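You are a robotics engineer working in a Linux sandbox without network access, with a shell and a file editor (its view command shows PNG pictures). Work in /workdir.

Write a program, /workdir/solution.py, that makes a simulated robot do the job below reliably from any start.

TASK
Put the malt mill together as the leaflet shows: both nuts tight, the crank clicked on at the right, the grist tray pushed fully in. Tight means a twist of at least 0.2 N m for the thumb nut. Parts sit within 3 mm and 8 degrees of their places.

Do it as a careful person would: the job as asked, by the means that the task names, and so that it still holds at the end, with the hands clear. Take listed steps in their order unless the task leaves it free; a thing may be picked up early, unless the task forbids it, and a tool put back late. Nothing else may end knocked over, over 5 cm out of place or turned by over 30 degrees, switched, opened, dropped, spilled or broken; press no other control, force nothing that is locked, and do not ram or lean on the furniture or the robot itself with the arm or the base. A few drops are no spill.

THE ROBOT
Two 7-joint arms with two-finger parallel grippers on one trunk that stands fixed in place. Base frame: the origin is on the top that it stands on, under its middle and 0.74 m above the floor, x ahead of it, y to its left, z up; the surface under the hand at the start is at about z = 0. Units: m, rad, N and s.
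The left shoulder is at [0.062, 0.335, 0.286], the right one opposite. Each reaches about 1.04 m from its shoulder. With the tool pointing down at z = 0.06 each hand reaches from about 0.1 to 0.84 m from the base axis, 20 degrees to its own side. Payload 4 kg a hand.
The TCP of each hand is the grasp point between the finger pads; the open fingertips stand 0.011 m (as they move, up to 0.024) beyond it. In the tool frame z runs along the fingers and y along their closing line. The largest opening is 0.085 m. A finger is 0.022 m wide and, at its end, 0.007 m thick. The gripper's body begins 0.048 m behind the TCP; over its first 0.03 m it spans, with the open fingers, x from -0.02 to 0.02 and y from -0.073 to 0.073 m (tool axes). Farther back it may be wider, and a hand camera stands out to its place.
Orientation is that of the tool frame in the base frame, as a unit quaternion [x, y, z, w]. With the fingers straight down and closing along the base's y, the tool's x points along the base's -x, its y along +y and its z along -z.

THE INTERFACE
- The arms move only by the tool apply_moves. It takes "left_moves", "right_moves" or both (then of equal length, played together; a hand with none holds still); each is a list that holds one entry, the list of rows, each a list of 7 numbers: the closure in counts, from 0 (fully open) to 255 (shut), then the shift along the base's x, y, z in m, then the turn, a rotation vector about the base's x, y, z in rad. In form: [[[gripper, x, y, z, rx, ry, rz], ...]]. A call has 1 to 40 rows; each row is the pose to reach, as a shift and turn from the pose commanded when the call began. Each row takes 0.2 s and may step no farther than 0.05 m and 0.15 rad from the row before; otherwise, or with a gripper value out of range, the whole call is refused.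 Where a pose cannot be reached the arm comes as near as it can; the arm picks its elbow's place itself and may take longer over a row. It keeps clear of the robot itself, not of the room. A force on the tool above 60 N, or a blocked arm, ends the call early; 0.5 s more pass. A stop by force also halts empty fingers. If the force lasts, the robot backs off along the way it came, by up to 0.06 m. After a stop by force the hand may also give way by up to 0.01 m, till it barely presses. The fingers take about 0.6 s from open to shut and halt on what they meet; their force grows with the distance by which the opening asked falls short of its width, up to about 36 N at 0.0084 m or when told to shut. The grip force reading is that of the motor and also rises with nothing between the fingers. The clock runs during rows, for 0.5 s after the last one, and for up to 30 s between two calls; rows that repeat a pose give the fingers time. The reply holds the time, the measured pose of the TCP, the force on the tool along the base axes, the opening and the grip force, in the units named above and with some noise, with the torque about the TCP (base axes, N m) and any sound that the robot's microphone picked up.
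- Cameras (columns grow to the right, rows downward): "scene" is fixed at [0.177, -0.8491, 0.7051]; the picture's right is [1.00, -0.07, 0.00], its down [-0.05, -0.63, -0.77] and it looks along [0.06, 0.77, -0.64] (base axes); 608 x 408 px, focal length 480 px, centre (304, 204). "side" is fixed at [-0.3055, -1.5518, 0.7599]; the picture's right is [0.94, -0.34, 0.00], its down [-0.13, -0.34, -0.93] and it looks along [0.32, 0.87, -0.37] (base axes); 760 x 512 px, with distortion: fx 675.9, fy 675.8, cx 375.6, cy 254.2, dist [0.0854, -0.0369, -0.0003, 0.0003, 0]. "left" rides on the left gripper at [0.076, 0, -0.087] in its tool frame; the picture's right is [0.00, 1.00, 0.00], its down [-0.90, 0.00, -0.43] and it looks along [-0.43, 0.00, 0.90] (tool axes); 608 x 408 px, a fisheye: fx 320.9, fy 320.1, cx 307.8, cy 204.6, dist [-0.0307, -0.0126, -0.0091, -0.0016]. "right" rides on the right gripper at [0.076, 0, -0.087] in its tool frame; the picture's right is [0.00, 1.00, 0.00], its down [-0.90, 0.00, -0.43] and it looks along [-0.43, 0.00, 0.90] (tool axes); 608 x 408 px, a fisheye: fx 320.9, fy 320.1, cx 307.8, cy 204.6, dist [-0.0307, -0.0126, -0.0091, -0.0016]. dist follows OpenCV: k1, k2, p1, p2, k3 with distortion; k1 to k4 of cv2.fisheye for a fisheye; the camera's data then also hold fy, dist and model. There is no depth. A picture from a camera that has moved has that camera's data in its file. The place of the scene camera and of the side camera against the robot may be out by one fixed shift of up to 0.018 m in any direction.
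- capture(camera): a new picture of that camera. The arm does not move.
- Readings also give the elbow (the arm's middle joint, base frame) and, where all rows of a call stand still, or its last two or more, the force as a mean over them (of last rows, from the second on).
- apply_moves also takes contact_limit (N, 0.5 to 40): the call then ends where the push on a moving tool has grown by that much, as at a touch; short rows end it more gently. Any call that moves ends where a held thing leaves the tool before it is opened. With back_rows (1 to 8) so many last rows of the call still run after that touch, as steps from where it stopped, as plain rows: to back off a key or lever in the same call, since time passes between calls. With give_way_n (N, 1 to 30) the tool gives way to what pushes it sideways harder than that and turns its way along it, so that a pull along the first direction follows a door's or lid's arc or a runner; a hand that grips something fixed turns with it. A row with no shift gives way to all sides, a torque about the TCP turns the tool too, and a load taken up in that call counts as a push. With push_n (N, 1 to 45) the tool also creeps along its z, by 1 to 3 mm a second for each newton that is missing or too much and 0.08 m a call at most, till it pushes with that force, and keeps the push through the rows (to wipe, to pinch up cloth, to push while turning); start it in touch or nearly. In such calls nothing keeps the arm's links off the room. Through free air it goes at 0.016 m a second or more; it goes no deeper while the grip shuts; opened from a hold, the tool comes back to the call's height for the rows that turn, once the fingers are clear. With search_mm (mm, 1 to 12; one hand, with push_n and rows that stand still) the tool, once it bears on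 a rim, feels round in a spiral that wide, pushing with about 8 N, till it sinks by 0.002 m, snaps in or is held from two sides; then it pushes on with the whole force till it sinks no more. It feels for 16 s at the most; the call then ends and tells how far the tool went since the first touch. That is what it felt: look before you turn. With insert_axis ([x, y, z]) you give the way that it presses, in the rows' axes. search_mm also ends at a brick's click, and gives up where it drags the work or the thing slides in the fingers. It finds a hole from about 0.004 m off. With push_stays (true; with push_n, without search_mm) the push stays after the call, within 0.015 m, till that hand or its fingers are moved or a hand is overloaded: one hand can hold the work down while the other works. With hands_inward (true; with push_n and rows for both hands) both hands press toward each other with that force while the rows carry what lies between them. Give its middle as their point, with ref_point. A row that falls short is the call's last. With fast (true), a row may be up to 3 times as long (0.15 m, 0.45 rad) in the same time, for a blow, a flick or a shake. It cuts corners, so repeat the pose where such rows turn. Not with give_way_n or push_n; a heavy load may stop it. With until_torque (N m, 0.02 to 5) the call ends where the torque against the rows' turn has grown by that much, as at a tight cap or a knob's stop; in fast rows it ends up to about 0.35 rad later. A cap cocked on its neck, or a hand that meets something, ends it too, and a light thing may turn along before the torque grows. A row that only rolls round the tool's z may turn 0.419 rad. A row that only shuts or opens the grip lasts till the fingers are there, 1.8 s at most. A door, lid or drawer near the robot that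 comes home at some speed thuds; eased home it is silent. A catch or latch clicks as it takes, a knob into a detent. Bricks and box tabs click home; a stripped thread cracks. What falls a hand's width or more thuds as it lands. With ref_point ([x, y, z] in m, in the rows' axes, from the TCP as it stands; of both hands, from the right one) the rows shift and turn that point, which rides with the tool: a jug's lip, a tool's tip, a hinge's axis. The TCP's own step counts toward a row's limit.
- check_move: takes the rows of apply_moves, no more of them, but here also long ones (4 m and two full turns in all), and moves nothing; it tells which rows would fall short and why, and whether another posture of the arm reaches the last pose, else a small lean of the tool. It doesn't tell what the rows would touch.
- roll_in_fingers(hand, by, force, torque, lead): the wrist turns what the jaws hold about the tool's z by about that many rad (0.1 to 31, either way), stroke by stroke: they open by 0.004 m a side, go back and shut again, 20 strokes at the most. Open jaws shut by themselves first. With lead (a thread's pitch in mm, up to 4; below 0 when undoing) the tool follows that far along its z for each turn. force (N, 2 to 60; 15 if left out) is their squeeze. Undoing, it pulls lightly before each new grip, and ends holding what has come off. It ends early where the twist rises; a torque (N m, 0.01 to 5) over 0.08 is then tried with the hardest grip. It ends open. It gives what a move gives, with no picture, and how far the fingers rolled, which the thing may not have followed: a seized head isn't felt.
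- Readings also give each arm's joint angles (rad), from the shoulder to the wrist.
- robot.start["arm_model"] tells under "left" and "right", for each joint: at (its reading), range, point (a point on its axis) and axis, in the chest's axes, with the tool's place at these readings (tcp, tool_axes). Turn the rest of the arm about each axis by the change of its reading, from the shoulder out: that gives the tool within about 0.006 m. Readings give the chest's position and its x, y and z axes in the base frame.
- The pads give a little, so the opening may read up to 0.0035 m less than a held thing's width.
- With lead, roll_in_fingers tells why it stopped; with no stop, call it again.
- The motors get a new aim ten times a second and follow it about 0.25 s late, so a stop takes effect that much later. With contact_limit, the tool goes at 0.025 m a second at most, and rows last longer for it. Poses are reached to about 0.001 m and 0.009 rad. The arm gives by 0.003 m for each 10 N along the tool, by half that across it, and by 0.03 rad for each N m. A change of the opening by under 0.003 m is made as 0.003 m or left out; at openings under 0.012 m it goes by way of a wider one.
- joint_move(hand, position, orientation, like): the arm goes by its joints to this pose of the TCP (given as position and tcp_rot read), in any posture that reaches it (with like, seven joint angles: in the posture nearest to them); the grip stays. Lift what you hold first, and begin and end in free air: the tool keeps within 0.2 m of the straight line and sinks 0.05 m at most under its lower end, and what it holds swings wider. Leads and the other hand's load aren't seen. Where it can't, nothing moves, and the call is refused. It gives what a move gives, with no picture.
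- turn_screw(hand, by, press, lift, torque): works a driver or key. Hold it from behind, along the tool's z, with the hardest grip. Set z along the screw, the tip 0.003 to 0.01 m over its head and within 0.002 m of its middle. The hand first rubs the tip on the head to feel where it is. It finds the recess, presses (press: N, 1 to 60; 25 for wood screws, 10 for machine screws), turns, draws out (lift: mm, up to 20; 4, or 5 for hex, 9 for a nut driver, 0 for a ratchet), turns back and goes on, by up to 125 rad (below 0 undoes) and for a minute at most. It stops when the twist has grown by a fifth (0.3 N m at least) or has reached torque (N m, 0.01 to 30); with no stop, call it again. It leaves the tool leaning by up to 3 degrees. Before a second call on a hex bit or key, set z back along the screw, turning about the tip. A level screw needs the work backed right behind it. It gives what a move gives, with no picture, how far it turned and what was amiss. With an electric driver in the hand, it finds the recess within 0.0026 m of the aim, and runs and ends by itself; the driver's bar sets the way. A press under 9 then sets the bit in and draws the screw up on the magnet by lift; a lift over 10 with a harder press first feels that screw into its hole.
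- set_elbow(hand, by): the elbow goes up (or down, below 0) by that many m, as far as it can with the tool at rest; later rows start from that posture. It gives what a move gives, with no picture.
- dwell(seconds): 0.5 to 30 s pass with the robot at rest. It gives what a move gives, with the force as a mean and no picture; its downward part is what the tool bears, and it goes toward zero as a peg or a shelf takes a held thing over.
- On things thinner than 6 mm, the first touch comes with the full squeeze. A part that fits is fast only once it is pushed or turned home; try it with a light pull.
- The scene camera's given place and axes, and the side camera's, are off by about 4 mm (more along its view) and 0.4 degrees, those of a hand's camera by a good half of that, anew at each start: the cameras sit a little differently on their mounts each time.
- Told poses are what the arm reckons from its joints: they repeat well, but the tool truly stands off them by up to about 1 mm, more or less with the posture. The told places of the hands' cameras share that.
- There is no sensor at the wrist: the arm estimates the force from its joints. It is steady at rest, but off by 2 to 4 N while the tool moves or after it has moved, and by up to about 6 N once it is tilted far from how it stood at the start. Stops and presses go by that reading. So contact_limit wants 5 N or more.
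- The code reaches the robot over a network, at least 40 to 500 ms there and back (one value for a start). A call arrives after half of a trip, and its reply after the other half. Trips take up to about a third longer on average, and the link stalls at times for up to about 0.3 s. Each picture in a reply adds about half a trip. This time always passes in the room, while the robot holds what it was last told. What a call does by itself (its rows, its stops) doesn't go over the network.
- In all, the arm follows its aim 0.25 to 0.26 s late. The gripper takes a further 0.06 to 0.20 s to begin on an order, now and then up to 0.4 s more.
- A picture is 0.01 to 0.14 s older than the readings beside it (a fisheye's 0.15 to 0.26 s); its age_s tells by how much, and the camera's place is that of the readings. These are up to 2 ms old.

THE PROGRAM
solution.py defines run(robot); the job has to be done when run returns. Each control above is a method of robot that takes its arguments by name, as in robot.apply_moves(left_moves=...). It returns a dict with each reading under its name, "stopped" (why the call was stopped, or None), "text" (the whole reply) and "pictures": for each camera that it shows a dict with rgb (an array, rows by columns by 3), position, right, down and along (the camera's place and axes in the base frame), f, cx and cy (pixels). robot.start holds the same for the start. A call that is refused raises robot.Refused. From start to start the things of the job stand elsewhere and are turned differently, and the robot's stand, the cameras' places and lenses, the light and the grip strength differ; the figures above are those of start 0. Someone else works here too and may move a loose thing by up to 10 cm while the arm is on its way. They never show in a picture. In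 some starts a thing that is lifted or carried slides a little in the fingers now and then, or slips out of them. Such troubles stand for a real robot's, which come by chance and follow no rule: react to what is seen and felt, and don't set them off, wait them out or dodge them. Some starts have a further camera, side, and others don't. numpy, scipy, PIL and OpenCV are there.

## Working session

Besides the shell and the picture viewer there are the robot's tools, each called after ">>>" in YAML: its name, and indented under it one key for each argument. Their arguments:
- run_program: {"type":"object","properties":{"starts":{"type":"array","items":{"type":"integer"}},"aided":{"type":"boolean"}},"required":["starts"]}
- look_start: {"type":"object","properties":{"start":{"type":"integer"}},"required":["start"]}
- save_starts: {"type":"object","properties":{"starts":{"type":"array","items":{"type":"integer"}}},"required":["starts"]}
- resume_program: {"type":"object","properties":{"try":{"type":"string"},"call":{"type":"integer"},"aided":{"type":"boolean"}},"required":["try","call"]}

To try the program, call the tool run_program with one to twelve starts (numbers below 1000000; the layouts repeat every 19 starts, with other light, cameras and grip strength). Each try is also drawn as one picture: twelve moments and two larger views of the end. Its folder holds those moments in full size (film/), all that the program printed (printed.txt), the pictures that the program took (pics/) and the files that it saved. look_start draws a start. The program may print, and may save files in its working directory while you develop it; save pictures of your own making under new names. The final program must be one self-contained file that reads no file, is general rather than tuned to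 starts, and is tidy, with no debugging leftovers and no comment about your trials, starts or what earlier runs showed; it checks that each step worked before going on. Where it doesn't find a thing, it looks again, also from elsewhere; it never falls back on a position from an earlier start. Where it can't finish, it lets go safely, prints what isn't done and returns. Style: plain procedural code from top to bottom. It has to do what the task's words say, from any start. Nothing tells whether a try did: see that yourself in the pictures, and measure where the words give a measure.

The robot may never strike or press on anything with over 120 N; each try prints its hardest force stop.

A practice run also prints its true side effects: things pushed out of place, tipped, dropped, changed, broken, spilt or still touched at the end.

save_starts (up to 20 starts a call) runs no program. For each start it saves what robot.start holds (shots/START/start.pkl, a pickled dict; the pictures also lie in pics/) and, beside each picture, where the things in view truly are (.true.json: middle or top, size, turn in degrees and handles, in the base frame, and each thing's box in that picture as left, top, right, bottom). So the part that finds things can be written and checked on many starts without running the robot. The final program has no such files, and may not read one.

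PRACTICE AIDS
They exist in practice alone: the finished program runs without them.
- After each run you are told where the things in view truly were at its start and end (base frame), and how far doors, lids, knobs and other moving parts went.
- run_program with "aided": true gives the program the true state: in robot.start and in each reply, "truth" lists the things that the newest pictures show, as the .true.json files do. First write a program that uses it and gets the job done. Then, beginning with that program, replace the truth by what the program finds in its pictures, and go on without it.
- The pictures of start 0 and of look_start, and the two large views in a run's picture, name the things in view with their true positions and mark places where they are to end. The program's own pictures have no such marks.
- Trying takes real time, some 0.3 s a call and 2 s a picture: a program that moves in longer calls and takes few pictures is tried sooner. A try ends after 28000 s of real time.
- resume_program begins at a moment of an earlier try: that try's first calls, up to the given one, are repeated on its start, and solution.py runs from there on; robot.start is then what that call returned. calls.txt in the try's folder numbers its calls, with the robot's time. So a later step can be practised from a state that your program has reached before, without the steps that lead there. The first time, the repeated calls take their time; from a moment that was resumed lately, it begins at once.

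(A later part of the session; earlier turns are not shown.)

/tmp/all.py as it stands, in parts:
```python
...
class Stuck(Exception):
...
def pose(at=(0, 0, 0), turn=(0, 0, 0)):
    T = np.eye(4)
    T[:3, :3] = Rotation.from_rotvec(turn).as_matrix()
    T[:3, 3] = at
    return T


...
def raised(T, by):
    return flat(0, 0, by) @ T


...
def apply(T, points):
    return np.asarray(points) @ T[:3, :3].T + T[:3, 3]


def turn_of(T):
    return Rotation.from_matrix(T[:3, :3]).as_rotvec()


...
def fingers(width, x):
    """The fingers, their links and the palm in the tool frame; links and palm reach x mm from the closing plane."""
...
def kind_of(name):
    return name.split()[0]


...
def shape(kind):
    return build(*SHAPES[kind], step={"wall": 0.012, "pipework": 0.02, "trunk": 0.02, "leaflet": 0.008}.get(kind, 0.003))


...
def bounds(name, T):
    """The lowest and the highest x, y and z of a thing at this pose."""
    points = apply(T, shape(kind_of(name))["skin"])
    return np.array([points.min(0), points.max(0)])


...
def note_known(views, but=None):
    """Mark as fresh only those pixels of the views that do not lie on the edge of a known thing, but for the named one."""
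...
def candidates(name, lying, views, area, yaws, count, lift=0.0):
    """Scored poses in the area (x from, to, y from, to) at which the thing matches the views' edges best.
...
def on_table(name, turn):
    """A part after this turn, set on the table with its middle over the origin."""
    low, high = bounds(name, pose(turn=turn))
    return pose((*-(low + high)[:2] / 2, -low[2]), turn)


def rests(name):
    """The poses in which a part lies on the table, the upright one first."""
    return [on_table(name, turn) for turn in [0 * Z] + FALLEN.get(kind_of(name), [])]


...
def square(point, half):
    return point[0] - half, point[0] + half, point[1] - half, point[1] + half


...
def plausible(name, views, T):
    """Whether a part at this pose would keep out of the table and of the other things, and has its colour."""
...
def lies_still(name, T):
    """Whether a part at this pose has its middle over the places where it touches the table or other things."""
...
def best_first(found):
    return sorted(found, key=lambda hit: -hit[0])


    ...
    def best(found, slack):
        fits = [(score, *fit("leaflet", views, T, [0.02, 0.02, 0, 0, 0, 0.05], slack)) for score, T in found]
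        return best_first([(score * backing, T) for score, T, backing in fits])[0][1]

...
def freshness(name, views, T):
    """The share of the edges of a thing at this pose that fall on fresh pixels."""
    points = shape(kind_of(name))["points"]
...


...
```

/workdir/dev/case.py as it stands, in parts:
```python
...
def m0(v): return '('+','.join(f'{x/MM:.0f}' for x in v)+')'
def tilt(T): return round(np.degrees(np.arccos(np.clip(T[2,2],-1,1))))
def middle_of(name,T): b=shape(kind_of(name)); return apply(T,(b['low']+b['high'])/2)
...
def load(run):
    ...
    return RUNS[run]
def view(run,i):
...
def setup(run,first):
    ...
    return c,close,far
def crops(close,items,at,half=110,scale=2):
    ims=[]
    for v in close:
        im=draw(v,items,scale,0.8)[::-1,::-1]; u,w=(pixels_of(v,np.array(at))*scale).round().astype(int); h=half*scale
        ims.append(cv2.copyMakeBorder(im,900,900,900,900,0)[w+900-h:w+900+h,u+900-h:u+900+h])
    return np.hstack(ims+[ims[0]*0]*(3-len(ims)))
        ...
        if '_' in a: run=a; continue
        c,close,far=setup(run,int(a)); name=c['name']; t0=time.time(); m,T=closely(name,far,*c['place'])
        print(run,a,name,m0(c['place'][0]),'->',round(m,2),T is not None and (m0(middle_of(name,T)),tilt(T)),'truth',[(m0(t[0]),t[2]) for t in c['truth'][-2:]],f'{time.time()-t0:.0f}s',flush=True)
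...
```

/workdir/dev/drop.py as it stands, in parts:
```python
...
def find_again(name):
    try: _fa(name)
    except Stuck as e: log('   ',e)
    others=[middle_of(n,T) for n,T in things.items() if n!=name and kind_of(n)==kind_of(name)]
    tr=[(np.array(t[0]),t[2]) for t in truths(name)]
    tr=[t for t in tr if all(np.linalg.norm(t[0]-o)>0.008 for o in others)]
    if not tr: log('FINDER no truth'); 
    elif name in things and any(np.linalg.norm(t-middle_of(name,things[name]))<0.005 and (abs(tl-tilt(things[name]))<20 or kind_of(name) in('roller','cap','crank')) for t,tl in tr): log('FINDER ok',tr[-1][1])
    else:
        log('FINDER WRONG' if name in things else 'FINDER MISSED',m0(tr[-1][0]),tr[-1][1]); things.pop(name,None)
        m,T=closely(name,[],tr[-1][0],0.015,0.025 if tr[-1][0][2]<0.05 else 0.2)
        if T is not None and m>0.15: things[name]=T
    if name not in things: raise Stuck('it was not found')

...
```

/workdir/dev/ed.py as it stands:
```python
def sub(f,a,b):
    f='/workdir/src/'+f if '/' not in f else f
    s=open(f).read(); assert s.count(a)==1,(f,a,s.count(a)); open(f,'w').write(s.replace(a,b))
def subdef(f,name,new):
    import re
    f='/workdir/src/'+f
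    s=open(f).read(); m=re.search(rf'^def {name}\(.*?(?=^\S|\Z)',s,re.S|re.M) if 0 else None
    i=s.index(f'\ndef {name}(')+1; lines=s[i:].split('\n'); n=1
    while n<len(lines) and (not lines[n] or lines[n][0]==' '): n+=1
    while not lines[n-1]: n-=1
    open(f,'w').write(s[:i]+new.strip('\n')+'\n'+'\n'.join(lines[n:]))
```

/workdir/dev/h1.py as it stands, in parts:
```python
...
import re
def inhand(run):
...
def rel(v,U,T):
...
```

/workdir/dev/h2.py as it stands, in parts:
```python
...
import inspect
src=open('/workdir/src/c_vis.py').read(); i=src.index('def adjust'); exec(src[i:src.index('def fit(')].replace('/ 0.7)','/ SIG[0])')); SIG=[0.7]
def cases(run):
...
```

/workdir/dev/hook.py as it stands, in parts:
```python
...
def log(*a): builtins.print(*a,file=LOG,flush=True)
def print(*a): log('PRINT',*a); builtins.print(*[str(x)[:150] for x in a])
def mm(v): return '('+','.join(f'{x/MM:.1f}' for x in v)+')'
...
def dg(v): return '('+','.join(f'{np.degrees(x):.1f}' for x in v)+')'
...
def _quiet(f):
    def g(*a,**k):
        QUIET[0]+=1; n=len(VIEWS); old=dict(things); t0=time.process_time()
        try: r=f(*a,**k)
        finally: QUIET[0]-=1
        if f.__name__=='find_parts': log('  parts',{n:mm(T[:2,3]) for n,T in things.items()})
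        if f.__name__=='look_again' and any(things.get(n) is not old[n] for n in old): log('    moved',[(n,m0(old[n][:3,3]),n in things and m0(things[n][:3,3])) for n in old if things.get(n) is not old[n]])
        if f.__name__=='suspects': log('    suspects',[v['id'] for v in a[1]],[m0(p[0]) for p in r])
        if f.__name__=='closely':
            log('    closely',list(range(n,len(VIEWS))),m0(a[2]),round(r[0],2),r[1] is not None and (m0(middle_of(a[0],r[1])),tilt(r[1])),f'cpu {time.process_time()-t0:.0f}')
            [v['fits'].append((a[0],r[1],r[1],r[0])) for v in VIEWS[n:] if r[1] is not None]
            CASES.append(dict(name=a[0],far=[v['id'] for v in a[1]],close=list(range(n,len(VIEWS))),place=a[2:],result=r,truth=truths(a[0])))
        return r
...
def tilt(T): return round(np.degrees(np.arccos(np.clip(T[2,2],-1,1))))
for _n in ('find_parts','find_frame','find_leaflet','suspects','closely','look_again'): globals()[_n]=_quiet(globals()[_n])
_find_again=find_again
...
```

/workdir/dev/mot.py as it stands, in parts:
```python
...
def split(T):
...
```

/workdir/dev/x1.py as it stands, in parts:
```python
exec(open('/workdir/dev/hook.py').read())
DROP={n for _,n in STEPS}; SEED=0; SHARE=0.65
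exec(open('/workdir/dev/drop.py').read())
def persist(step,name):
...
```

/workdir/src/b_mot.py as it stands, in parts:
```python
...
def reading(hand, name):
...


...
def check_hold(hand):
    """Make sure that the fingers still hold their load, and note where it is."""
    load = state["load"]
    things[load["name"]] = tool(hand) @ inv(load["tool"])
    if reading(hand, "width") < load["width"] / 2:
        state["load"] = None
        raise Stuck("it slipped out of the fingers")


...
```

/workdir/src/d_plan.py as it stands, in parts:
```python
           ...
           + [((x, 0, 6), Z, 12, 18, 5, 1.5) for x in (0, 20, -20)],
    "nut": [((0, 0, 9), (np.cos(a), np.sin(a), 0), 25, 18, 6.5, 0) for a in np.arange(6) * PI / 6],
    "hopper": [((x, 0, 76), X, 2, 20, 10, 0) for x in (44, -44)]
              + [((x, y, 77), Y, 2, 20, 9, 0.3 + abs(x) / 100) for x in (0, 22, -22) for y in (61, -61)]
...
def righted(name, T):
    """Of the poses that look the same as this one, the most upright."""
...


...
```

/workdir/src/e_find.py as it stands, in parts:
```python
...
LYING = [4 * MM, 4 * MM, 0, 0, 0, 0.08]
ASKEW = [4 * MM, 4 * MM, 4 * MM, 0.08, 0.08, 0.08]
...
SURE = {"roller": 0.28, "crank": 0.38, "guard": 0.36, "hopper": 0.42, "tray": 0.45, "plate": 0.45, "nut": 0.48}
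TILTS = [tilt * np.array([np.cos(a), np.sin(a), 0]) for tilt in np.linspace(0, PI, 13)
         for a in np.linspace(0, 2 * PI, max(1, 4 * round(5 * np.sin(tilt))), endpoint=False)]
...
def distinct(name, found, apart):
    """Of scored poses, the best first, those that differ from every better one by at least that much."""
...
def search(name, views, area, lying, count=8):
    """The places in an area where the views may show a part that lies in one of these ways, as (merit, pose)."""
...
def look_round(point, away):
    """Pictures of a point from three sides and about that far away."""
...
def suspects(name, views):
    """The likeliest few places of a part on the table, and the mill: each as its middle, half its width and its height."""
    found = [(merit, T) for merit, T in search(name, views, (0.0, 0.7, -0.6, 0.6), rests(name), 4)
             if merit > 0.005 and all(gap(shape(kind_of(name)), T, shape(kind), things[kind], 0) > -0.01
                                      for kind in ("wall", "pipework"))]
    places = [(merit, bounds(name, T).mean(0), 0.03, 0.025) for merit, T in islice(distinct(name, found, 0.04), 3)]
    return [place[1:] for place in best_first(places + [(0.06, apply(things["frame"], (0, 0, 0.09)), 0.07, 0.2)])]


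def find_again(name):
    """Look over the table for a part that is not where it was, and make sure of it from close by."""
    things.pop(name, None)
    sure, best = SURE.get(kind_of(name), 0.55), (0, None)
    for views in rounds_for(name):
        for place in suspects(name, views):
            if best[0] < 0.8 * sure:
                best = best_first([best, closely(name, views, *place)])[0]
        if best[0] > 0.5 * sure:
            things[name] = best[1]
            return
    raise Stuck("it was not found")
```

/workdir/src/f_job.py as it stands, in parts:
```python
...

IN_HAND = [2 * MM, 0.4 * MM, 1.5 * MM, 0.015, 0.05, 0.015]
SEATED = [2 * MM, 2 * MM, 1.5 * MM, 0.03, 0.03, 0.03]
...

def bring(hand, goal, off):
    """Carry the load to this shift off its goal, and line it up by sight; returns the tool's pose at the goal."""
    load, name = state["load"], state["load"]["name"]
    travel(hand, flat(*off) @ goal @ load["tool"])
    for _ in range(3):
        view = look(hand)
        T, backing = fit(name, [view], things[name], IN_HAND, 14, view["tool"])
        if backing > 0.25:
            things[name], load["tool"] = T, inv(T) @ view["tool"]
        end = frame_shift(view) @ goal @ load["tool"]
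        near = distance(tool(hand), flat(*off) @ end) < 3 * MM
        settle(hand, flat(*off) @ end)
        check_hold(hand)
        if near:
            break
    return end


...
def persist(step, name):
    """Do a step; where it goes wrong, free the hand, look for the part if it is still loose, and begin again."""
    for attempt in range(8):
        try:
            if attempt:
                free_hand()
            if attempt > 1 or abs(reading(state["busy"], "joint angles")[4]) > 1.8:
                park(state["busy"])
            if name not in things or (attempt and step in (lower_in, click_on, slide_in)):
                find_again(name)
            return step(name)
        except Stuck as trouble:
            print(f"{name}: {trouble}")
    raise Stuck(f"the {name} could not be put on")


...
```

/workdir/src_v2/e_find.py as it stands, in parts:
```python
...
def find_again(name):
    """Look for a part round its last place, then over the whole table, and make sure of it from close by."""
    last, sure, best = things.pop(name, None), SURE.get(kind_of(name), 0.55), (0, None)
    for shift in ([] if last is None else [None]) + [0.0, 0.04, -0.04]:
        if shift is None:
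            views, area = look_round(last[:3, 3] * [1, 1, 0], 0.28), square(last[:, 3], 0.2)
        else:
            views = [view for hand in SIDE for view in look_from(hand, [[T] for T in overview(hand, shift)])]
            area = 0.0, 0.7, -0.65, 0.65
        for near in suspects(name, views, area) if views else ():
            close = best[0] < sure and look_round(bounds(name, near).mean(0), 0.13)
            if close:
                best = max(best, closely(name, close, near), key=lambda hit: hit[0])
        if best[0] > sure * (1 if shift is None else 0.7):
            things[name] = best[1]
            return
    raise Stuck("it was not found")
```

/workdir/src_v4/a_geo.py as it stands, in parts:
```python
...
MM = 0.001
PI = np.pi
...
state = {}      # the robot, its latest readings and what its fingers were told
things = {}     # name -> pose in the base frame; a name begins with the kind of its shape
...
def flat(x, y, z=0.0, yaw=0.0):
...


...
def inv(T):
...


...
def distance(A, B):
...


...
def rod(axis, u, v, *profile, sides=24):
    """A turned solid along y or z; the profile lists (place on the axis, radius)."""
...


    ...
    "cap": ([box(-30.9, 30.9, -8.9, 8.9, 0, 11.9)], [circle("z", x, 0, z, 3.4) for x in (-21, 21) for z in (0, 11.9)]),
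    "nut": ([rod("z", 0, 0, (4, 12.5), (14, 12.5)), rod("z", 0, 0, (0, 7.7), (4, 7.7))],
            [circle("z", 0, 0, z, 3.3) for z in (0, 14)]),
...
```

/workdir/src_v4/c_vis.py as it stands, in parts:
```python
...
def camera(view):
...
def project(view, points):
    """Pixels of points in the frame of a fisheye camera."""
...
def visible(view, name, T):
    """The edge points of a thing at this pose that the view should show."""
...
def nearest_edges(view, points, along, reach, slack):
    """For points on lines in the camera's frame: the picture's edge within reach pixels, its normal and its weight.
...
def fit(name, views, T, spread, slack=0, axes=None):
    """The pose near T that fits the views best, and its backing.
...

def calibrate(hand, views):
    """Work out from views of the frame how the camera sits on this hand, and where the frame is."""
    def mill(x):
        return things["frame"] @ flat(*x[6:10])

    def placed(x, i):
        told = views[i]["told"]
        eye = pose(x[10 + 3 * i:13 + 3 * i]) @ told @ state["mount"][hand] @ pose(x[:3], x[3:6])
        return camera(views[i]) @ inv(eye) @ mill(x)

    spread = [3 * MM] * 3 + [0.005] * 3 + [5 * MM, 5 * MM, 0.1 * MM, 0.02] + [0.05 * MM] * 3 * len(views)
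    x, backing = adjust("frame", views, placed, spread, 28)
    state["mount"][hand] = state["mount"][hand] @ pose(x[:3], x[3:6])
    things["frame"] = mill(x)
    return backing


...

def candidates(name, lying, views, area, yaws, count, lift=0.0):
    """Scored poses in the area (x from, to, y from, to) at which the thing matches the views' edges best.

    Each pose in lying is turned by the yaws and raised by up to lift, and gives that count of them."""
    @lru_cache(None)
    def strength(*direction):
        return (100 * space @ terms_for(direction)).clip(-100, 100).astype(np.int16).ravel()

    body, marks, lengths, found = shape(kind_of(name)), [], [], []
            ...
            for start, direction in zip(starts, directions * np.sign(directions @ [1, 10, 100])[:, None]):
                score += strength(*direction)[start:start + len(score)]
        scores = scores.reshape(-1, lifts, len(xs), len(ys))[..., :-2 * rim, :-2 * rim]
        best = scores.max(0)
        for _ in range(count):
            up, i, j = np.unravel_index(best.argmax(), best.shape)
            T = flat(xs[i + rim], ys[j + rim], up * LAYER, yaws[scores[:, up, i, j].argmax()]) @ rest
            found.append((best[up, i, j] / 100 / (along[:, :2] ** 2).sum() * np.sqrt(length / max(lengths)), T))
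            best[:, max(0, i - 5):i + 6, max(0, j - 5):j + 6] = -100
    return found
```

View /workdir/pics/v.png

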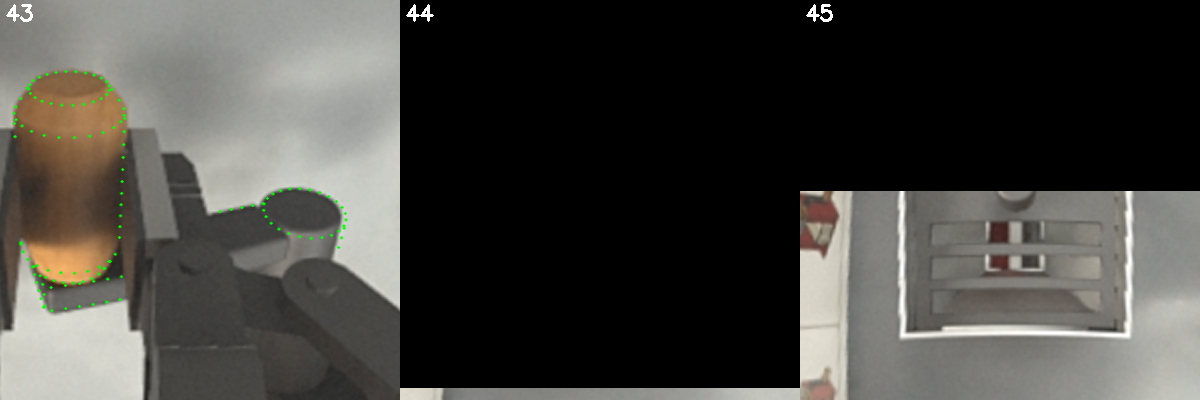

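```bash
cd /workdir; cat > /tmp/e.py <<'E'
exec(open('/workdir/dev/ed.py').read())
sub('c_vis.py','''def calibrate(hand, views):''','''def match(name, view, T):
    """How well a view backs a thing's outline at this pose, the picture's upright and level edges counting alike."""
    body, index, to_camera = shape(kind_of(name)), visible(view, name, T), inv(camera(view)) @ T
    if len(index) < 12:
        return 0.0
    points = apply(to_camera, body["points"][index])
    found, normal, weight = nearest_edges(view, points, body["along"][index] @ to_camera[:3, :3].T, 3, 0)
    met = weight * np.exp(-0.5 * (np.linalg.norm(found - project(view, points), axis=1) / 1.3) ** 2)
    return float(np.sqrt(np.prod(met @ normal ** 2 / (normal ** 2).sum(0))))


def calibrate(hand, views):''')
sub('f_job.py','''IN_HAND = [2 * MM, 0.4 * MM, 1.5 * MM, 0.015, 0.05, 0.015]''','''IN_HAND = [1.5 * MM, 0.8 * MM, 1.5 * MM, 0.015, 0.05, 0.015]''')
sub('f_job.py','''def bring(hand, goal, off):''','''def in_hand(name, view):
    """The merit and the pose of the load by this view; it may have slid down or swung between the fingers."""
    found = []
    for down, swing in product((0, 3, 6, 9), (0, 0.12, -0.12)):
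        T = raised(view["tool"] @ pose(turn=swing * Y) @ inv(view["tool"]) @ things[name], -down * MM)
        T = fit(name, [view], T, IN_HAND, 10, view["tool"])[0]
        found.append((match(name, view, T) - 0.005 * down - abs(swing), T))
    return best_first(found)[0]


def bring(hand, goal, off):''')
sub('f_job.py','''        T, backing = fit(name, [view], things[name], IN_HAND, 14, view["tool"])
        if backing > 0.25:
''','''        merit, T = in_hand(name, view)
        if merit > 0.25:
''')
sub('b_mot.py','''    if reading(hand, "width") < load["width"] / 2:''','''    if reading(hand, "width") < max(load["width"] / 2, load["width"] - 8 * MM):''')
E
python3 /tmp/e.py; cat > dev/h4.py <<'E'
exec(open('/workdir/dev/h1.py').read().split("if __name__=='__main__':\n  for")[0])
E={}
for run in sys.argv[1:]:
    for v,name,T,U,b in inhand(run):
        things[name]=T; c,S=in_hand(name,v); E.setdefault(kind_of(name),[]).append(c)
        if (np.abs(bounds(name,S)-bounds(name,U)).max()>(3 if name=='tray' else 1.3)*MM or c<0.3): print(run[9:],v['id'],name,f'{b:.2f} {match(name,v,U):.2f}',*rel(v,U,T),f'-> {c:.2f}',*rel(v,S,T),flush=True)
print({k:np.percentile(e,[0,10,50]).round(2).tolist() for k,e in E.items()})
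E
export OMP_NUM_THREADS=1 OPENBLAS_NUM_THREADS=1; (python3 dev/h4.py $(cd runs; ls -d 031*) > /tmp/a0.txt 2>&1 & python3 dev/h4.py $(cd runs; ls -d 027*) > /tmp/a1.txt 2>&1; wait); cat /tmp/a0.txt /tmp/a1.txt
```

```text
141 46 tray 0.42 0.40 (-3.2,0.4,-2.2) (-0,-3,0) -> 0.49 (-3.8,0.4,3.4) (-0,-2,0)
141 47 tray 0.45 0.39 (0.6,0.1,-0.6) (0,-1,-0) -> 0.51 (-0.4,-0.0,5.0) (-0,2,-0)
141 48 tray 0.42 0.41 (0.9,-0.1,-0.3) (0,-2,0) -> 0.49 (-1.2,-0.4,5.5) (-0,3,-0)
144 16 plate 0.60 0.62 (3.7,0.1,1.1) (-0,0,-0) -> 0.62 (-0.4,-1.1,6.3) (-0,2,-0)
144 135 plate 0.15 0.26 (-2.5,0.2,-0.9) (-0,-2,-0) -> 0.27 (-1.7,0.6,-1.6) (-0,-2,-0)
149 175 tray 0.47 0.53 (0.5,0.4,0.6) (0,-1,0) -> 0.61 (3.8,0.5,3.5) (-1,-3,0)
{'roller': [0.51, 0.54, 0.56], 'plate': [0.27, 0.44, 0.66], 'cap': [0.64, 0.66, 0.72], 'nut': [0.49, 0.59, 0.7], 'hopper': [0.59, 0.68, 0.74], 'guard': [0.53, 0.53, 0.57], 'crank': [0.42, 0.44, 0.53], 'tray': [0.41, 0.43, 0.51]}
120 35 hopper 0.61 0.68 (1.2,1.8,6.4) (1,-1,0) -> 0.71 (1.0,-0.4,7.2) (-0,-1,-0)
123 17 plate 0.38 0.49 (1.5,-0.1,1.5) (0,1,-0) -> 0.62 (-1.1,-0.4,3.9) (0,6,0)
{'roller': [0.48, 0.53, 0.57], 'plate': [0.61, 0.61, 0.67], 'cap': [0.51, 0.53, 0.71], 'nut': [0.4, 0.52, 0.7], 'hopper': [0.64, 0.66, 0.69], 'guard': [0.53, 0.54, 0.57], 'crank': [0.42, 0.44, 0.5], 'tray': [0.44, 0.45, 0.47]}
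```

```bash
cd /workdir; cat > /tmp/e.py <<'E'
exec(open('/workdir/dev/ed.py').read())
subdef('f_job.py','in_hand','''
def in_hand(name, view):
    """The merit and the pose of the load by this view; it may have slid down or swung between the fingers."""
    found, pinch = [], apply(inv(things[name]), view["tool"][:3, 3])
    for down, swing in product((0, 3, 6, 9), (0, 0.12, -0.12)):
        T = raised(view["tool"] @ pose(turn=swing * Y) @ inv(view["tool"]) @ things[name], -down * MM)
        T = fit(name, [view], T, IN_HAND, 10, view["tool"])[0]
        slide = apply(T, pinch) - view["tool"][:3, 3]
        found.append((match(name, view, T) - abs(swing) - np.linalg.norm(slide * [15, 15, 4]), T))
    return best_first(found)[0]
''')
E
python3 /tmp/e.py; export OMP_NUM_THREADS=1 OPENBLAS_NUM_THREADS=1; (python3 dev/h4.py $(cd runs; ls -d 031*) > /tmp/a0.txt 2>&1 & python3 dev/h4.py $(cd runs; ls -d 027* 029*) > /tmp/a1.txt 2>&1; wait); cat /tmp/a0.txt /tmp/a1.txt; python3 dev/case.py 031_start149 88 64 49 031_start144 33 128 | cut -c1-150
```

```text
141 46 tray 0.42 0.40 (-3.2,0.4,-2.2) (-0,-3,0) -> 0.45 (-3.7,0.4,5.2) (-0,-2,-0)
141 47 tray 0.45 0.39 (0.6,0.1,-0.6) (0,-1,-0) -> 0.51 (-0.4,-0.0,5.0) (-0,2,-0)
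141 48 tray 0.42 0.41 (0.9,-0.1,-0.3) (0,-2,0) -> 0.48 (-1.5,-0.5,6.0) (-0,3,-0)
144 16 plate 0.60 0.62 (3.7,0.1,1.1) (-0,0,-0) -> 0.62 (-0.4,-1.1,6.3) (-0,2,-0)
144 133 plate 0.37 0.46 (-0.9,0.1,-0.6) (-0,-0,-0) -> 0.44 (0.0,0.3,1.6) (-0,-2,0)
144 135 plate 0.15 0.26 (-2.5,0.2,-0.9) (-0,-2,-0) -> 0.24 (-1.7,0.6,-1.6) (-0,-2,-0)
149 175 tray 0.47 0.53 (0.5,0.4,0.6) (0,-1,0) -> 0.61 (3.8,0.5,3.5) (-1,-3,0)
{'roller': [0.5, 0.53, 0.55], 'plate': [0.24, 0.43, 0.64], 'cap': [0.62, 0.64, 0.71], 'nut': [0.47, 0.57, 0.68], 'hopper': [0.57, 0.66, 0.73], 'guard': [0.51, 0.52, 0.55], 'crank': [0.41, 0.44, 0.52], 'tray': [0.39, 0.41, 0.5]}
120 35 hopper 0.61 0.68 (1.2,1.8,6.4) (1,-1,0) -> 0.71 (1.0,-0.4,7.2) (-0,-1,-0)
121 50 nut 2 0.36 0.45 (0.2,0.0,-0.4) (0,-1,-0) -> 0.44 (-1.4,-0.1,1.9) (0,-2,-0)
123 17 plate 0.38 0.49 (1.5,-0.1,1.5) (0,1,-0) -> 0.61 (-1.1,-0.4,3.9) (0,6,0)
130 16 plate 0.54 0.53 (-0.4,-0.4,0.1) (1,0,0) -> 0.59 (-1.3,-1.1,1.4) (-0,1,0)
133 23 roller 0.28 0.32 (-1.7,0.1,0.1) (-0,3,0) -> 0.32 (-2.4,-0.6,2.1) (0,-1,1)
134 47 plate 0.73 0.73 (-1.3,0.3,0.9) (-1,-0,-0) -> 0.75 (-2.1,0.5,2.0) (-0,-0,0)
134 63 cap 1 0.27 0.35 (-2.2,0.0,-1.9) (-0,-2,-1) -> 0.38 (4.0,0.6,6.8) (-1,5,-0)
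134 65 cap 1 0.32 0.41 (0.2,0.1,-0.5) (-0,1,-0) -> 0.43 (6.6,0.1,8.6) (-0,5,1)
134 91 crank 0.45 0.52 (-0.3,-0.0,0.1) (-1,1,0) -> 0.53 (-0.1,-0.0,1.7) (-0,-2,-0)
{'roller': [0.32, 0.47, 0.56], 'plate': [0.55, 0.59, 0.65], 'cap': [0.38, 0.5, 0.69], 'nut': [0.39, 0.54, 0.69], 'hopper': [0.63, 0.65, 0.68], 'guard': [0.52, 0.53, 0.56], 'crank': [0.4, 0.45, 0.5], 'tray': [0.4, 0.43, 0.55]}
031_start149 88 nut 2 (253,-37,7) -> 0.43 ('(253,-37,12)', 90) truth [] 3s
031_start149 64 nut 2 (304,-15,12) -> 0.44 ('(304,-19,12)', 90) truth [] 4s
031_start149 49 nut 2 (316,-21,7) -> 0.38 ('(316,-20,13)', 88) truth [] 4s
031_start144 33 plate (397,-31,90) -> 0.26 ('(423,-35,101)', 8) truth [] 19s
031_start144 128 plate (397,-31,90) -> 0.27 ('(425,-33,116)', 5) truth [] 19s
```

View /workdir/pics/v.png

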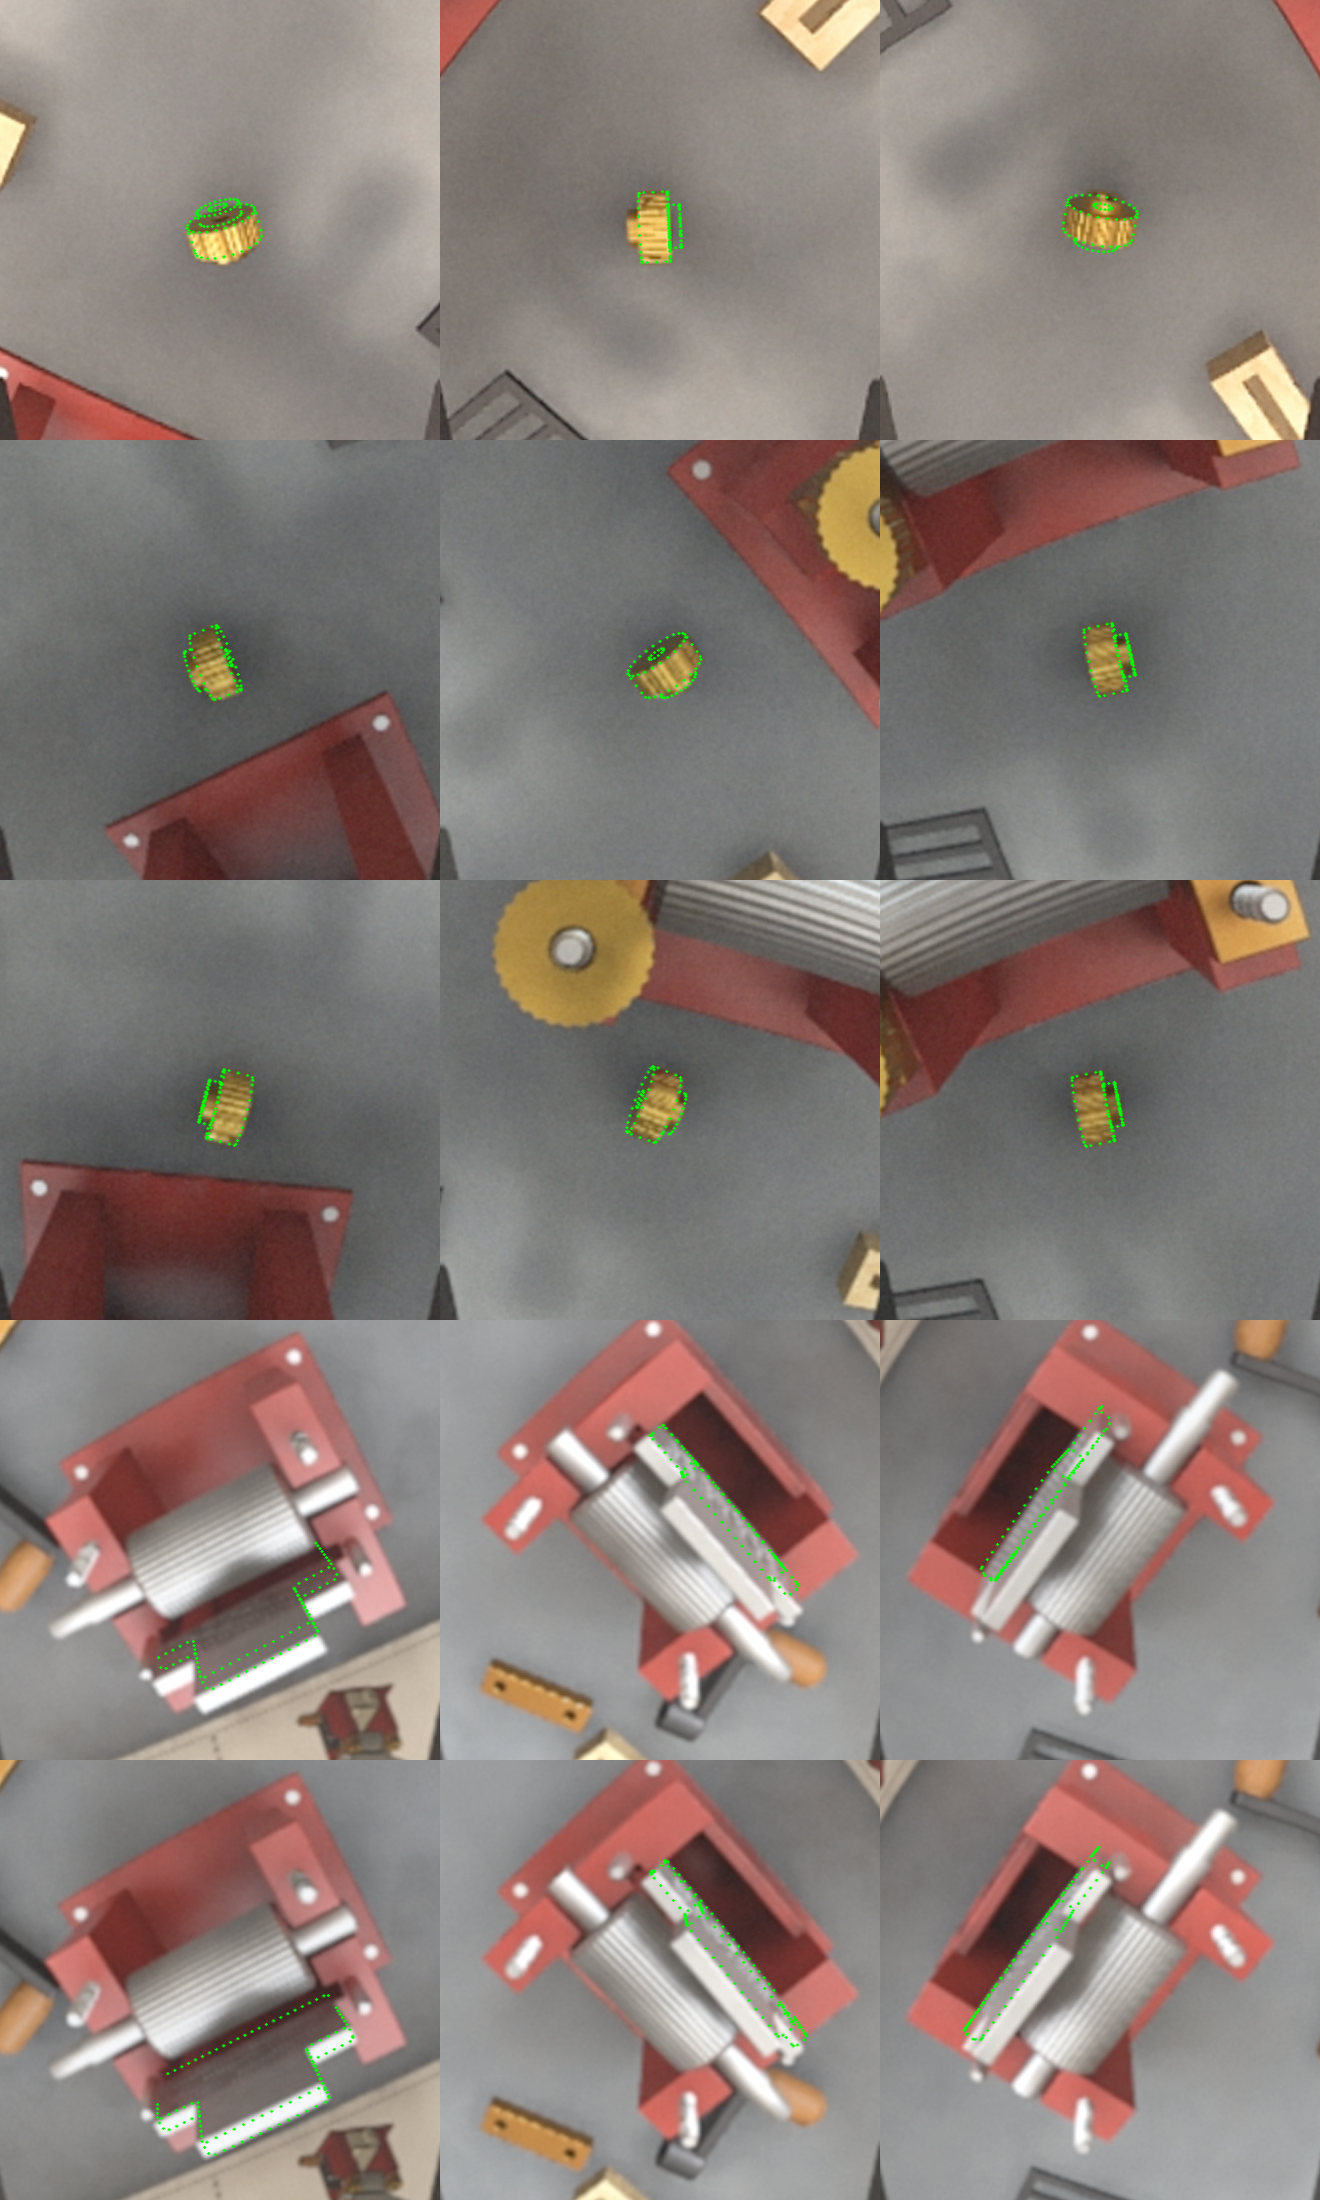

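```bash
cd /workdir; cat > /tmp/d.py <<'E'
exec(open('/workdir/dev/case.py').read().split("if __name__")[0])
c,close,far=setup('031_start144',33); name='plate'; best=[]
for z,a in product((84,88,92,96,100),(-0.25,-0.12,0,0.12,0.25)):
    T=things['frame']@pose((0.021,0,z*MM),(a,0,0)); T=fit(name,close,T,ASKEW,8)[0]; T,b=fit(name,close,T,ASKEW); best.append((b,T))
b,W=best_first(best)[0]; print('true',round(b,2),m0(middle_of(name,W)),np.degrees(turn_of(W)).round(),plausible(name,close,W),lies_still(name,W),round(freshness(name,far,W),2))
note_known(close); level=rests(name)
found=candidates(name,level+[on_table(name,t) for t in TILTS],close,square(c['place'][0],0.07),np.arange(0,2*PI,0.14),1,0.2)
order=best_first(found)
for k,(s,T) in enumerate(order):
    if tilt(T)<32 or k<3:
        U=fit(name,close,T,ASKEW,4)[0]; U,b=fit(name,close,U,ASKEW); print(k,round(s,2),m0(middle_of(name,T)),tilt(T),'->',round(b,2),m0(middle_of(name,U)),tilt(U))
for run,i in (('031_start149',88),('031_start149',64),('031_start149',49)):
    c,close,far=setup(run,i); T=c['result'][1]; row=[]
    for r in (5.5,6,6.5,7,7.7):
        SHAPES['nut'][0][1]=rod("z",0,0,(0,r),(4,r)); shape.cache_clear()
        row.append([round(fit('nut 2',close,fit('nut 2',close,U,LYING)[0],LYING)[1],2) for U in (T,T@pose((0,0,0.018),PI*X))])
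    print(i,row)
E
python3 /tmp/d.py
```

```text
true 0.58 (421,-32,123) [-5. -4. -0.] True True 1.0
0 0.5 (336,-86,240) 60 -> 0.1 (335,-88,238) 59
1 0.49 (333,-86,245) 45 -> 0.15 (333,-87,244) 45
2 0.46 (339,-74,239) 45 -> 0.11 (340,-76,238) 43
11 0.41 (339,-78,238) 30 -> 0.08 (338,-76,237) 30
26 0.39 (462,-9,242) 30 -> 0.13 (461,-10,242) 29
34 0.38 (334,-86,232) 30 -> 0.1 (334,-88,231) 24
35 0.38 (337,-77,238) 30 -> 0.09 (337,-78,237) 33
52 0.36 (337,30,233) 30 -> 0.05 (339,29,232) 32
64 0.35 (334,28,228) 30 -> 0.05 (334,28,229) 31
79 0.33 (425,-34,103) 0 -> 0.28 (423,-35,101) 8
80 0.33 (425,-34,103) 0 -> 0.28 (423,-35,101) 8
90 0.32 (331,-86,236) 15 -> 0.1 (334,-89,233) 11
107 0.3 (422,-30,66) 15 -> 0.35 (420,-32,66) 12
116 0.28 (410,-31,100) 30 -> 0.22 (409,-31,103) 29
125 0.28 (465,-44,198) 15 -> 0.15 (467,-45,194) 16
133 0.27 (460,-61,203) 15 -> 0.19 (463,-63,203) 16
134 0.26 (410,-31,100) 30 -> 0.24 (408,-30,99) 30
88 [[0.44, 0.52], [0.44, 0.53], [0.43, 0.55], [0.43, 0.55], [0.43, 0.54]]
64 [[0.46, 0.31], [0.46, 0.3], [0.46, 0.31], [0.46, 0.31], [0.44, 0.3]]
49 [[0.46, 0.34], [0.46, 0.34], [0.47, 0.34], [0.47, 0.34], [0.45, 0.34]]
```

```bash
cd /workdir; cat > /tmp/d.py <<'E'
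exec(open('/workdir/dev/case.py').read().split("if __name__")[0])
src=open('/workdir/src/c_vis.py').read(); exec(src[src.index('def candidates'):].replace("best[:, max(0, i - 5)","best[max(0,up-1):up+2, max(0, i - 5)"))
for first in (33,52,71,90,109,128):
  c,close,far=setup('031_start144',first); name='plate'
  for mask in (1,0):
    if mask: note_known(close)
    else:
        for v in close: v['fresh'][:]=1
    level=rests(name)
    found=candidates(name,level[:1],close,square(c['place'][0],0.07),np.arange(0,2*PI,0.14),4,0.128); row=[]
    for k,(s,T) in enumerate(found):
        U=fit(name,close,T,ASKEW,4)[0]; U,b=fit(name,close,U,ASKEW); row+=[f"{s:.2f} {m0(middle_of(name,T))} b{b:.2f}"]
    print(first,mask,*row)
E
python3 /tmp/d.py
```

```text
33 1 0.45 (422,-29,63) b0.36 0.43 (425,-31,103) b0.28 0.43 (422,-26,33) b0.29 0.42 (425,-31,118) b0.27
33 0 0.56 (425,-31,118) b0.36 0.56 (425,-31,108) b0.38 0.54 (447,-31,88) b0.32 0.53 (395,36,33) b0.22
52 1 0.46 (422,-29,63) b0.40 0.44 (425,-31,108) b0.29 0.43 (425,-31,98) b0.27 0.42 (425,-31,118) b0.21
52 0 0.57 (425,-31,118) b0.32 0.57 (425,-31,108) b0.32 0.56 (447,-31,88) b0.38 0.55 (425,-31,128) b0.34
71 1 0.44 (422,-29,63) b0.34 0.44 (425,-31,108) b0.29 0.44 (425,-31,98) b0.29 0.42 (422,-26,33) b0.27
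71 0 0.56 (425,-31,108) b0.39 0.56 (447,-31,88) b0.37 0.55 (427,-31,123) b0.36 0.55 (392,36,33) b0.21
90 1 0.44 (422,-29,63) b0.34 0.44 (425,-31,108) b0.29 0.43 (425,-31,98) b0.30 0.42 (420,-29,33) b0.31
90 0 0.56 (425,-31,108) b0.36 0.56 (447,-31,88) b0.37 0.55 (392,36,33) b0.21 0.55 (427,-31,123) b0.36
109 1 0.45 (427,-34,108) b0.25 0.44 (422,-31,53) b0.37 0.43 (425,-31,98) b0.26 0.43 (422,-29,63) b0.36
109 0 0.56 (425,-34,108) b0.38 0.54 (425,-31,118) b0.38 0.54 (447,-31,88) b0.31 0.54 (395,36,33) b0.20
128 1 0.44 (427,-31,108) b0.27 0.44 (422,-29,63) b0.39 0.44 (422,-24,53) b0.27 0.43 (425,-31,98) b0.28
128 0 0.56 (392,36,33) b0.25 0.55 (425,-34,113) b0.38 0.55 (427,-31,123) b0.38 0.55 (447,-31,93) b0.27
```

```bash
cd /workdir; cat > /tmp/e.py <<'E'
exec(open('/workdir/dev/ed.py').read())
sub('a_geo.py','rod("z", 0, 0, (0, 7.7), (4, 7.7))','rod("z", 0, 0, (0, 7), (4, 7))')
sub('d_plan.py','''25, 18, 6.5, 0) for a in np.arange(6) * PI / 6],''','''25, 18, 6.5, 0) for a in np.arange(6) * PI / 6]
           + [((0, 0, 7), Z, 14, 18, 6, 1.5)],''')
subdef('e_find.py','closely','''
def closely(name, far, last, middle, half, lift):
    """The merit and the pose of a part within half of this place and up to lift above the table, however it leans.

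    Close views show its edges; the far ones bear out that it did not lie there at first. It was last known at last."""
    def rated(T, spread):
        T, backing = fit(name, views, T, spread)
        T = righted(name, T)
        liking, free = (1, fit(name, views, T, ASKEW)[0]) if spread is LYING else (0.85 + 0.05 * T[2, 2], T)
        liking *= 1 if lies_still(name, free) else 0.7
        return plausible(name, views, T) * liking * backing * freshness(name, far, T), T

    views, area, level = look_round(middle, 0.13), square(middle, half), rests(name)
    if not views:
        return 0, None
    note_known(views)
    lying = [T for _, T in search(name, views, area, level, 2)]
    found = candidates(name, level + [on_table(name, turn) for turn in TILTS], views, area, np.arange(0, 2 * PI, 0.14), 1, lift)
    leaning = lying[:3] + [T for _, T in found[:len(level)] + list(islice(distinct(name, found[len(level):], 4 * MM), 24))]
    if last is not None and np.hypot(*(last[:2, 3] - middle[:2])) < half:
        leaning += [raised(last, by) for by in np.arange(-0.06, 0.025, 0.004) if last[2, 3] + by > 0]
    leaning = [rated(fit(name, views, T, ASKEW, 6)[0], ASKEW) for T in leaning]
    finalists = [(T, LYING) for _, T in islice(distinct(name, [rated(T, LYING) for T in lying], MM), 2)]
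    finalists += [(T, ASKEW) for _, T in islice(distinct(name, leaning, 2 * MM), 4)]
    if kind_of(name) == "nut":
        finalists += [(T @ pose((0, 0, 18 * MM), PI * X), spread) for T, spread in finalists if abs(T[2, 2]) < 0.9]
    finalists += [(T, LYING) for other, T in state["laid out"].items() if other == name and distance(T, pose(middle)) < 0.05]
    found = []
    for T, spread in finalists:
        things[name] = T
        note_known(views, name)
        del things[name]
        found.append(rated(T, spread))
    return best_first(found)[0]
''')
sub('e_find.py','''    return [place[1:] for place in best_first(places + [(0.06, apply(things["frame"], (0, 0, 0.09)), 0.07, 0.2)])]
''','''    top = max(bounds(kind, things[kind])[1, 2] for kind in ("frame", "hopper") if kind in things)
    return [place[1:] for place in best_first(places + [(0.06, apply(things["frame"], (0, 0, top - 0.04)), 0.07, top)])]
''')
sub('e_find.py','''    things.pop(name, None)
    sure, best = SURE.get(kind_of(name), 0.55), (0, None)''','''    last, sure, best = things.pop(name, None), SURE.get(kind_of(name), 0.55), (0, None)''')
sub('e_find.py','closely(name, views, *place)','closely(name, views, last, *place)')
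sub('f_job.py','for attempt in range(8):','for attempt in range(14):')
s=open('/workdir/dev/hook.py').read()
s=s.replace("m0(a[2]),round(r[0],2)","m0(a[3]),round(r[0],2)").replace("place=a[2:],","last=a[2],place=a[3:],")
s=s.replace("for _n in ('find_parts','find_frame',","for _n in ('in_hand','find_parts','find_frame',")
s=s.replace("        if f.__name__=='find_parts'","""        if f.__name__=='in_hand':
            T=things[a[0]]; U=r[1]; A=a[1]['tool']; a[1]['fits'].append((a[0],T,U,r[0]))
            log(f"    fit {a[0]} v[{a[1]['id']}] m{r[0]:.2f} d{mm(A[:3,:3].T@(U@inv(T)@A-A)[:3,3])} r{dg(A[:3,:3].T@turn_of(U@inv(T)))} at{mm(U[:3,3])}")
        if f.__name__=='find_parts'""")
open('/workdir/dev/hook.py','w').write(s)
for f in ('case','cases'):
    s=open(f'/workdir/dev/{f}.py').read()
    s=s.replace("closely(name,far,*c['place'])","closely(name,far,c.get('last'),*place_of(c))")
    if f=='case': s=s.replace("def crops(","""def place_of(c):
    mid,half,lift=c['place']
    return (mid,half,lift) if lift<0.1 else (mid,half,max(bounds(k,things[k])[1,2] for k in ('frame','hopper') if k in things))
def crops(""")
    open(f'/workdir/dev/{f}.py','w').write(s)
s=open('/workdir/dev/drop.py').read().replace("closely(name,[],","closely(name,[],None,"); open('/workdir/dev/drop.py','w').write(s)
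E
python3 /tmp/e.py; cat > /tmp/d.py <<'E'
exec(open('/workdir/dev/case.py').read().split("if __name__")[0])
for first in (33,52,71,90,109,128):
    c,close,far=setup('031_start144',first); name='plate'; t0=time.time()
    m,T=closely(name,far,things['frame']@flat(0.0195,-0.001,0.119),*place_of(c)); print(first,round(m,2),m0(middle_of(name,T)),tilt(T),round(time.time()-t0))
E
export OMP_NUM_THREADS=1 OPENBLAS_NUM_THREADS=1; python3 /tmp/d.py & python3 dev/case.py 031_start149 88 64 49 106 | cut -c1-150; wait
```

```text
031_start149 88 nut 2 (253,-37,7) -> 0.55 ('(256,-34,12)', 90) truth [] 4s
031_start149 64 nut 2 (304,-15,12) -> 0.38 ('(304,-19,13)', 90) truth [] 5s
031_start149 49 nut 2 (316,-21,7) -> 0.4 ('(316,-20,13)', 89) truth [] 5s
031_start149 106 nut 2 (398,-30,90) -> 0.34 ('(376,-72,117)', 179) truth [] 9s
33 0.43 (421,-32,123) 6 16
52 0.28 (425,-33,113) 6 16
71 0.29 (421,-32,60) 77 15
90 0.29 (418,-32,132) 7 15
109 0.29 (420,-33,123) 9 15
128 0.29 (418,-32,132) 6 16
```

```bash
cd /workdir; cat > /tmp/d.py <<'E'
exec(open('/workdir/dev/case.py').read().split("if __name__")[0])
for first in map(int,sys.argv[1:]):
    c,close,far=setup('031_start144',first); name='plate'; last=things['frame']@flat(0.0195,-0.001,0.119); row=[]
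    for mask in (1,0):
        if mask: note_known(close)
        else:
            for v in close: v['fresh'][:]=1
        Ts=[raised(last,by) for by in np.arange(-0.06,0.025,0.004)]
        for slack in (6,6,6,3):
            r=[fit(name,close,T,ASKEW,slack)[::-1] for T in Ts]; Ts=[T for _,T in r]; b,T=best_first(r)[0]; row.append(f'{b:.2f}@{middle_of(name,T)[2]/MM:.0f}')
        row.append('|')
    best=[]
    for z,a in product((84,88,92,96,100),(-0.25,-0.12,0,0.12,0.25)):
        T=things['frame']@pose((0.021,0,z*MM),(a,0,0)); T=fit(name,close,T,ASKEW,8)[0]; T,b=fit(name,close,T,ASKEW); best.append((b,T))
    b,W=best_first(best)[0]; print(first,*row,'true',round(b,2),m0(middle_of(name,W)),np.degrees(turn_of(W)).round())
E
export OMP_NUM_THREADS=1 OPENBLAS_NUM_THREADS=1; python3 /tmp/d.py 33 52 71 & python3 /tmp/d.py 90 109 128; wait
```

```text
90 0.25@132 0.25@132 0.40@66 0.40@66 | 0.42@132 0.42@132 0.42@132 0.42@132 | true 0.57 (422,-32,124) [-4. -4. -1.]
109 0.22@132 0.26@123 0.26@123 0.26@123 | 0.36@115 0.40@132 0.39@132 0.39@132 | true 0.57 (423,-33,124) [-4. -2. -1.]
128 0.25@132 0.25@132 0.24@116 0.25@132 | 0.40@132 0.41@132 0.40@132 0.41@132 | true 0.57 (423,-33,123) [-4. -2. -2.]
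33 0.34@124 0.34@124 0.37@66 0.40@66 | 0.58@123 0.58@123 0.58@123 0.58@123 | true 0.58 (421,-32,123) [-5. -4. -0.]
52 0.25@123 0.38@66 0.36@66 0.41@66 | 0.40@132 0.40@132 0.41@132 0.41@132 | true 0.58 (422,-32,123) [-5. -3. -2.]
71 0.24@132 0.24@132 0.28@67 0.34@66 | 0.40@132 0.40@132 0.40@132 0.40@132 | true 0.57 (422,-32,124) [-4. -4. -1.]
```

```bash
cd /workdir; cat > /tmp/e.py <<'E'
exec(open('/workdir/dev/ed.py').read())
sub('e_find.py','''    if last is not None and np.hypot(*(last[:2, 3] - middle[:2])) < half:
        leaning += [raised(last, by) for by in np.arange(-0.06, 0.025, 0.004) if last[2, 3] + by > 0]
''','''    if last is not None and last[2, 3] > 0.06 and np.hypot(*(last[:2, 3] - middle[:2])) < half:
        leaning += [raised(last, by) @ pose(turn=turn) for by in np.arange(-0.048, 0.013, 0.006)
                    for turn in product((0, 0.1, -0.1), (0, 0.1, -0.1), [0])]
''')
E
python3 /tmp/e.py; cat > /tmp/d.py <<'E'
exec(open('/workdir/dev/case.py').read().split("if __name__")[0])
for first in map(int,sys.argv[1:]):
    c,close,far=setup('031_start144',first); name='plate'; t0=time.time()
    m,T=closely(name,far,things['frame']@flat(0.0195,-0.001,0.119),*place_of(c)); print(first,round(m,2),m0(middle_of(name,T)),tilt(T),round(time.time()-t0))
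E
export OMP_NUM_THREADS=1 OPENBLAS_NUM_THREADS=1; python3 /tmp/d.py 33 52 71 & python3 /tmp/d.py 90 109 128; wait
```

```text
90 0.42 (422,-32,123) 6 21
109 0.29 (420,-33,123) 9 20
128 0.43 (423,-33,123) 5 19
33 0.43 (421,-32,123) 6 21
52 0.42 (422,-32,123) 5 20
71 0.42 (422,-33,123) 6 20
```

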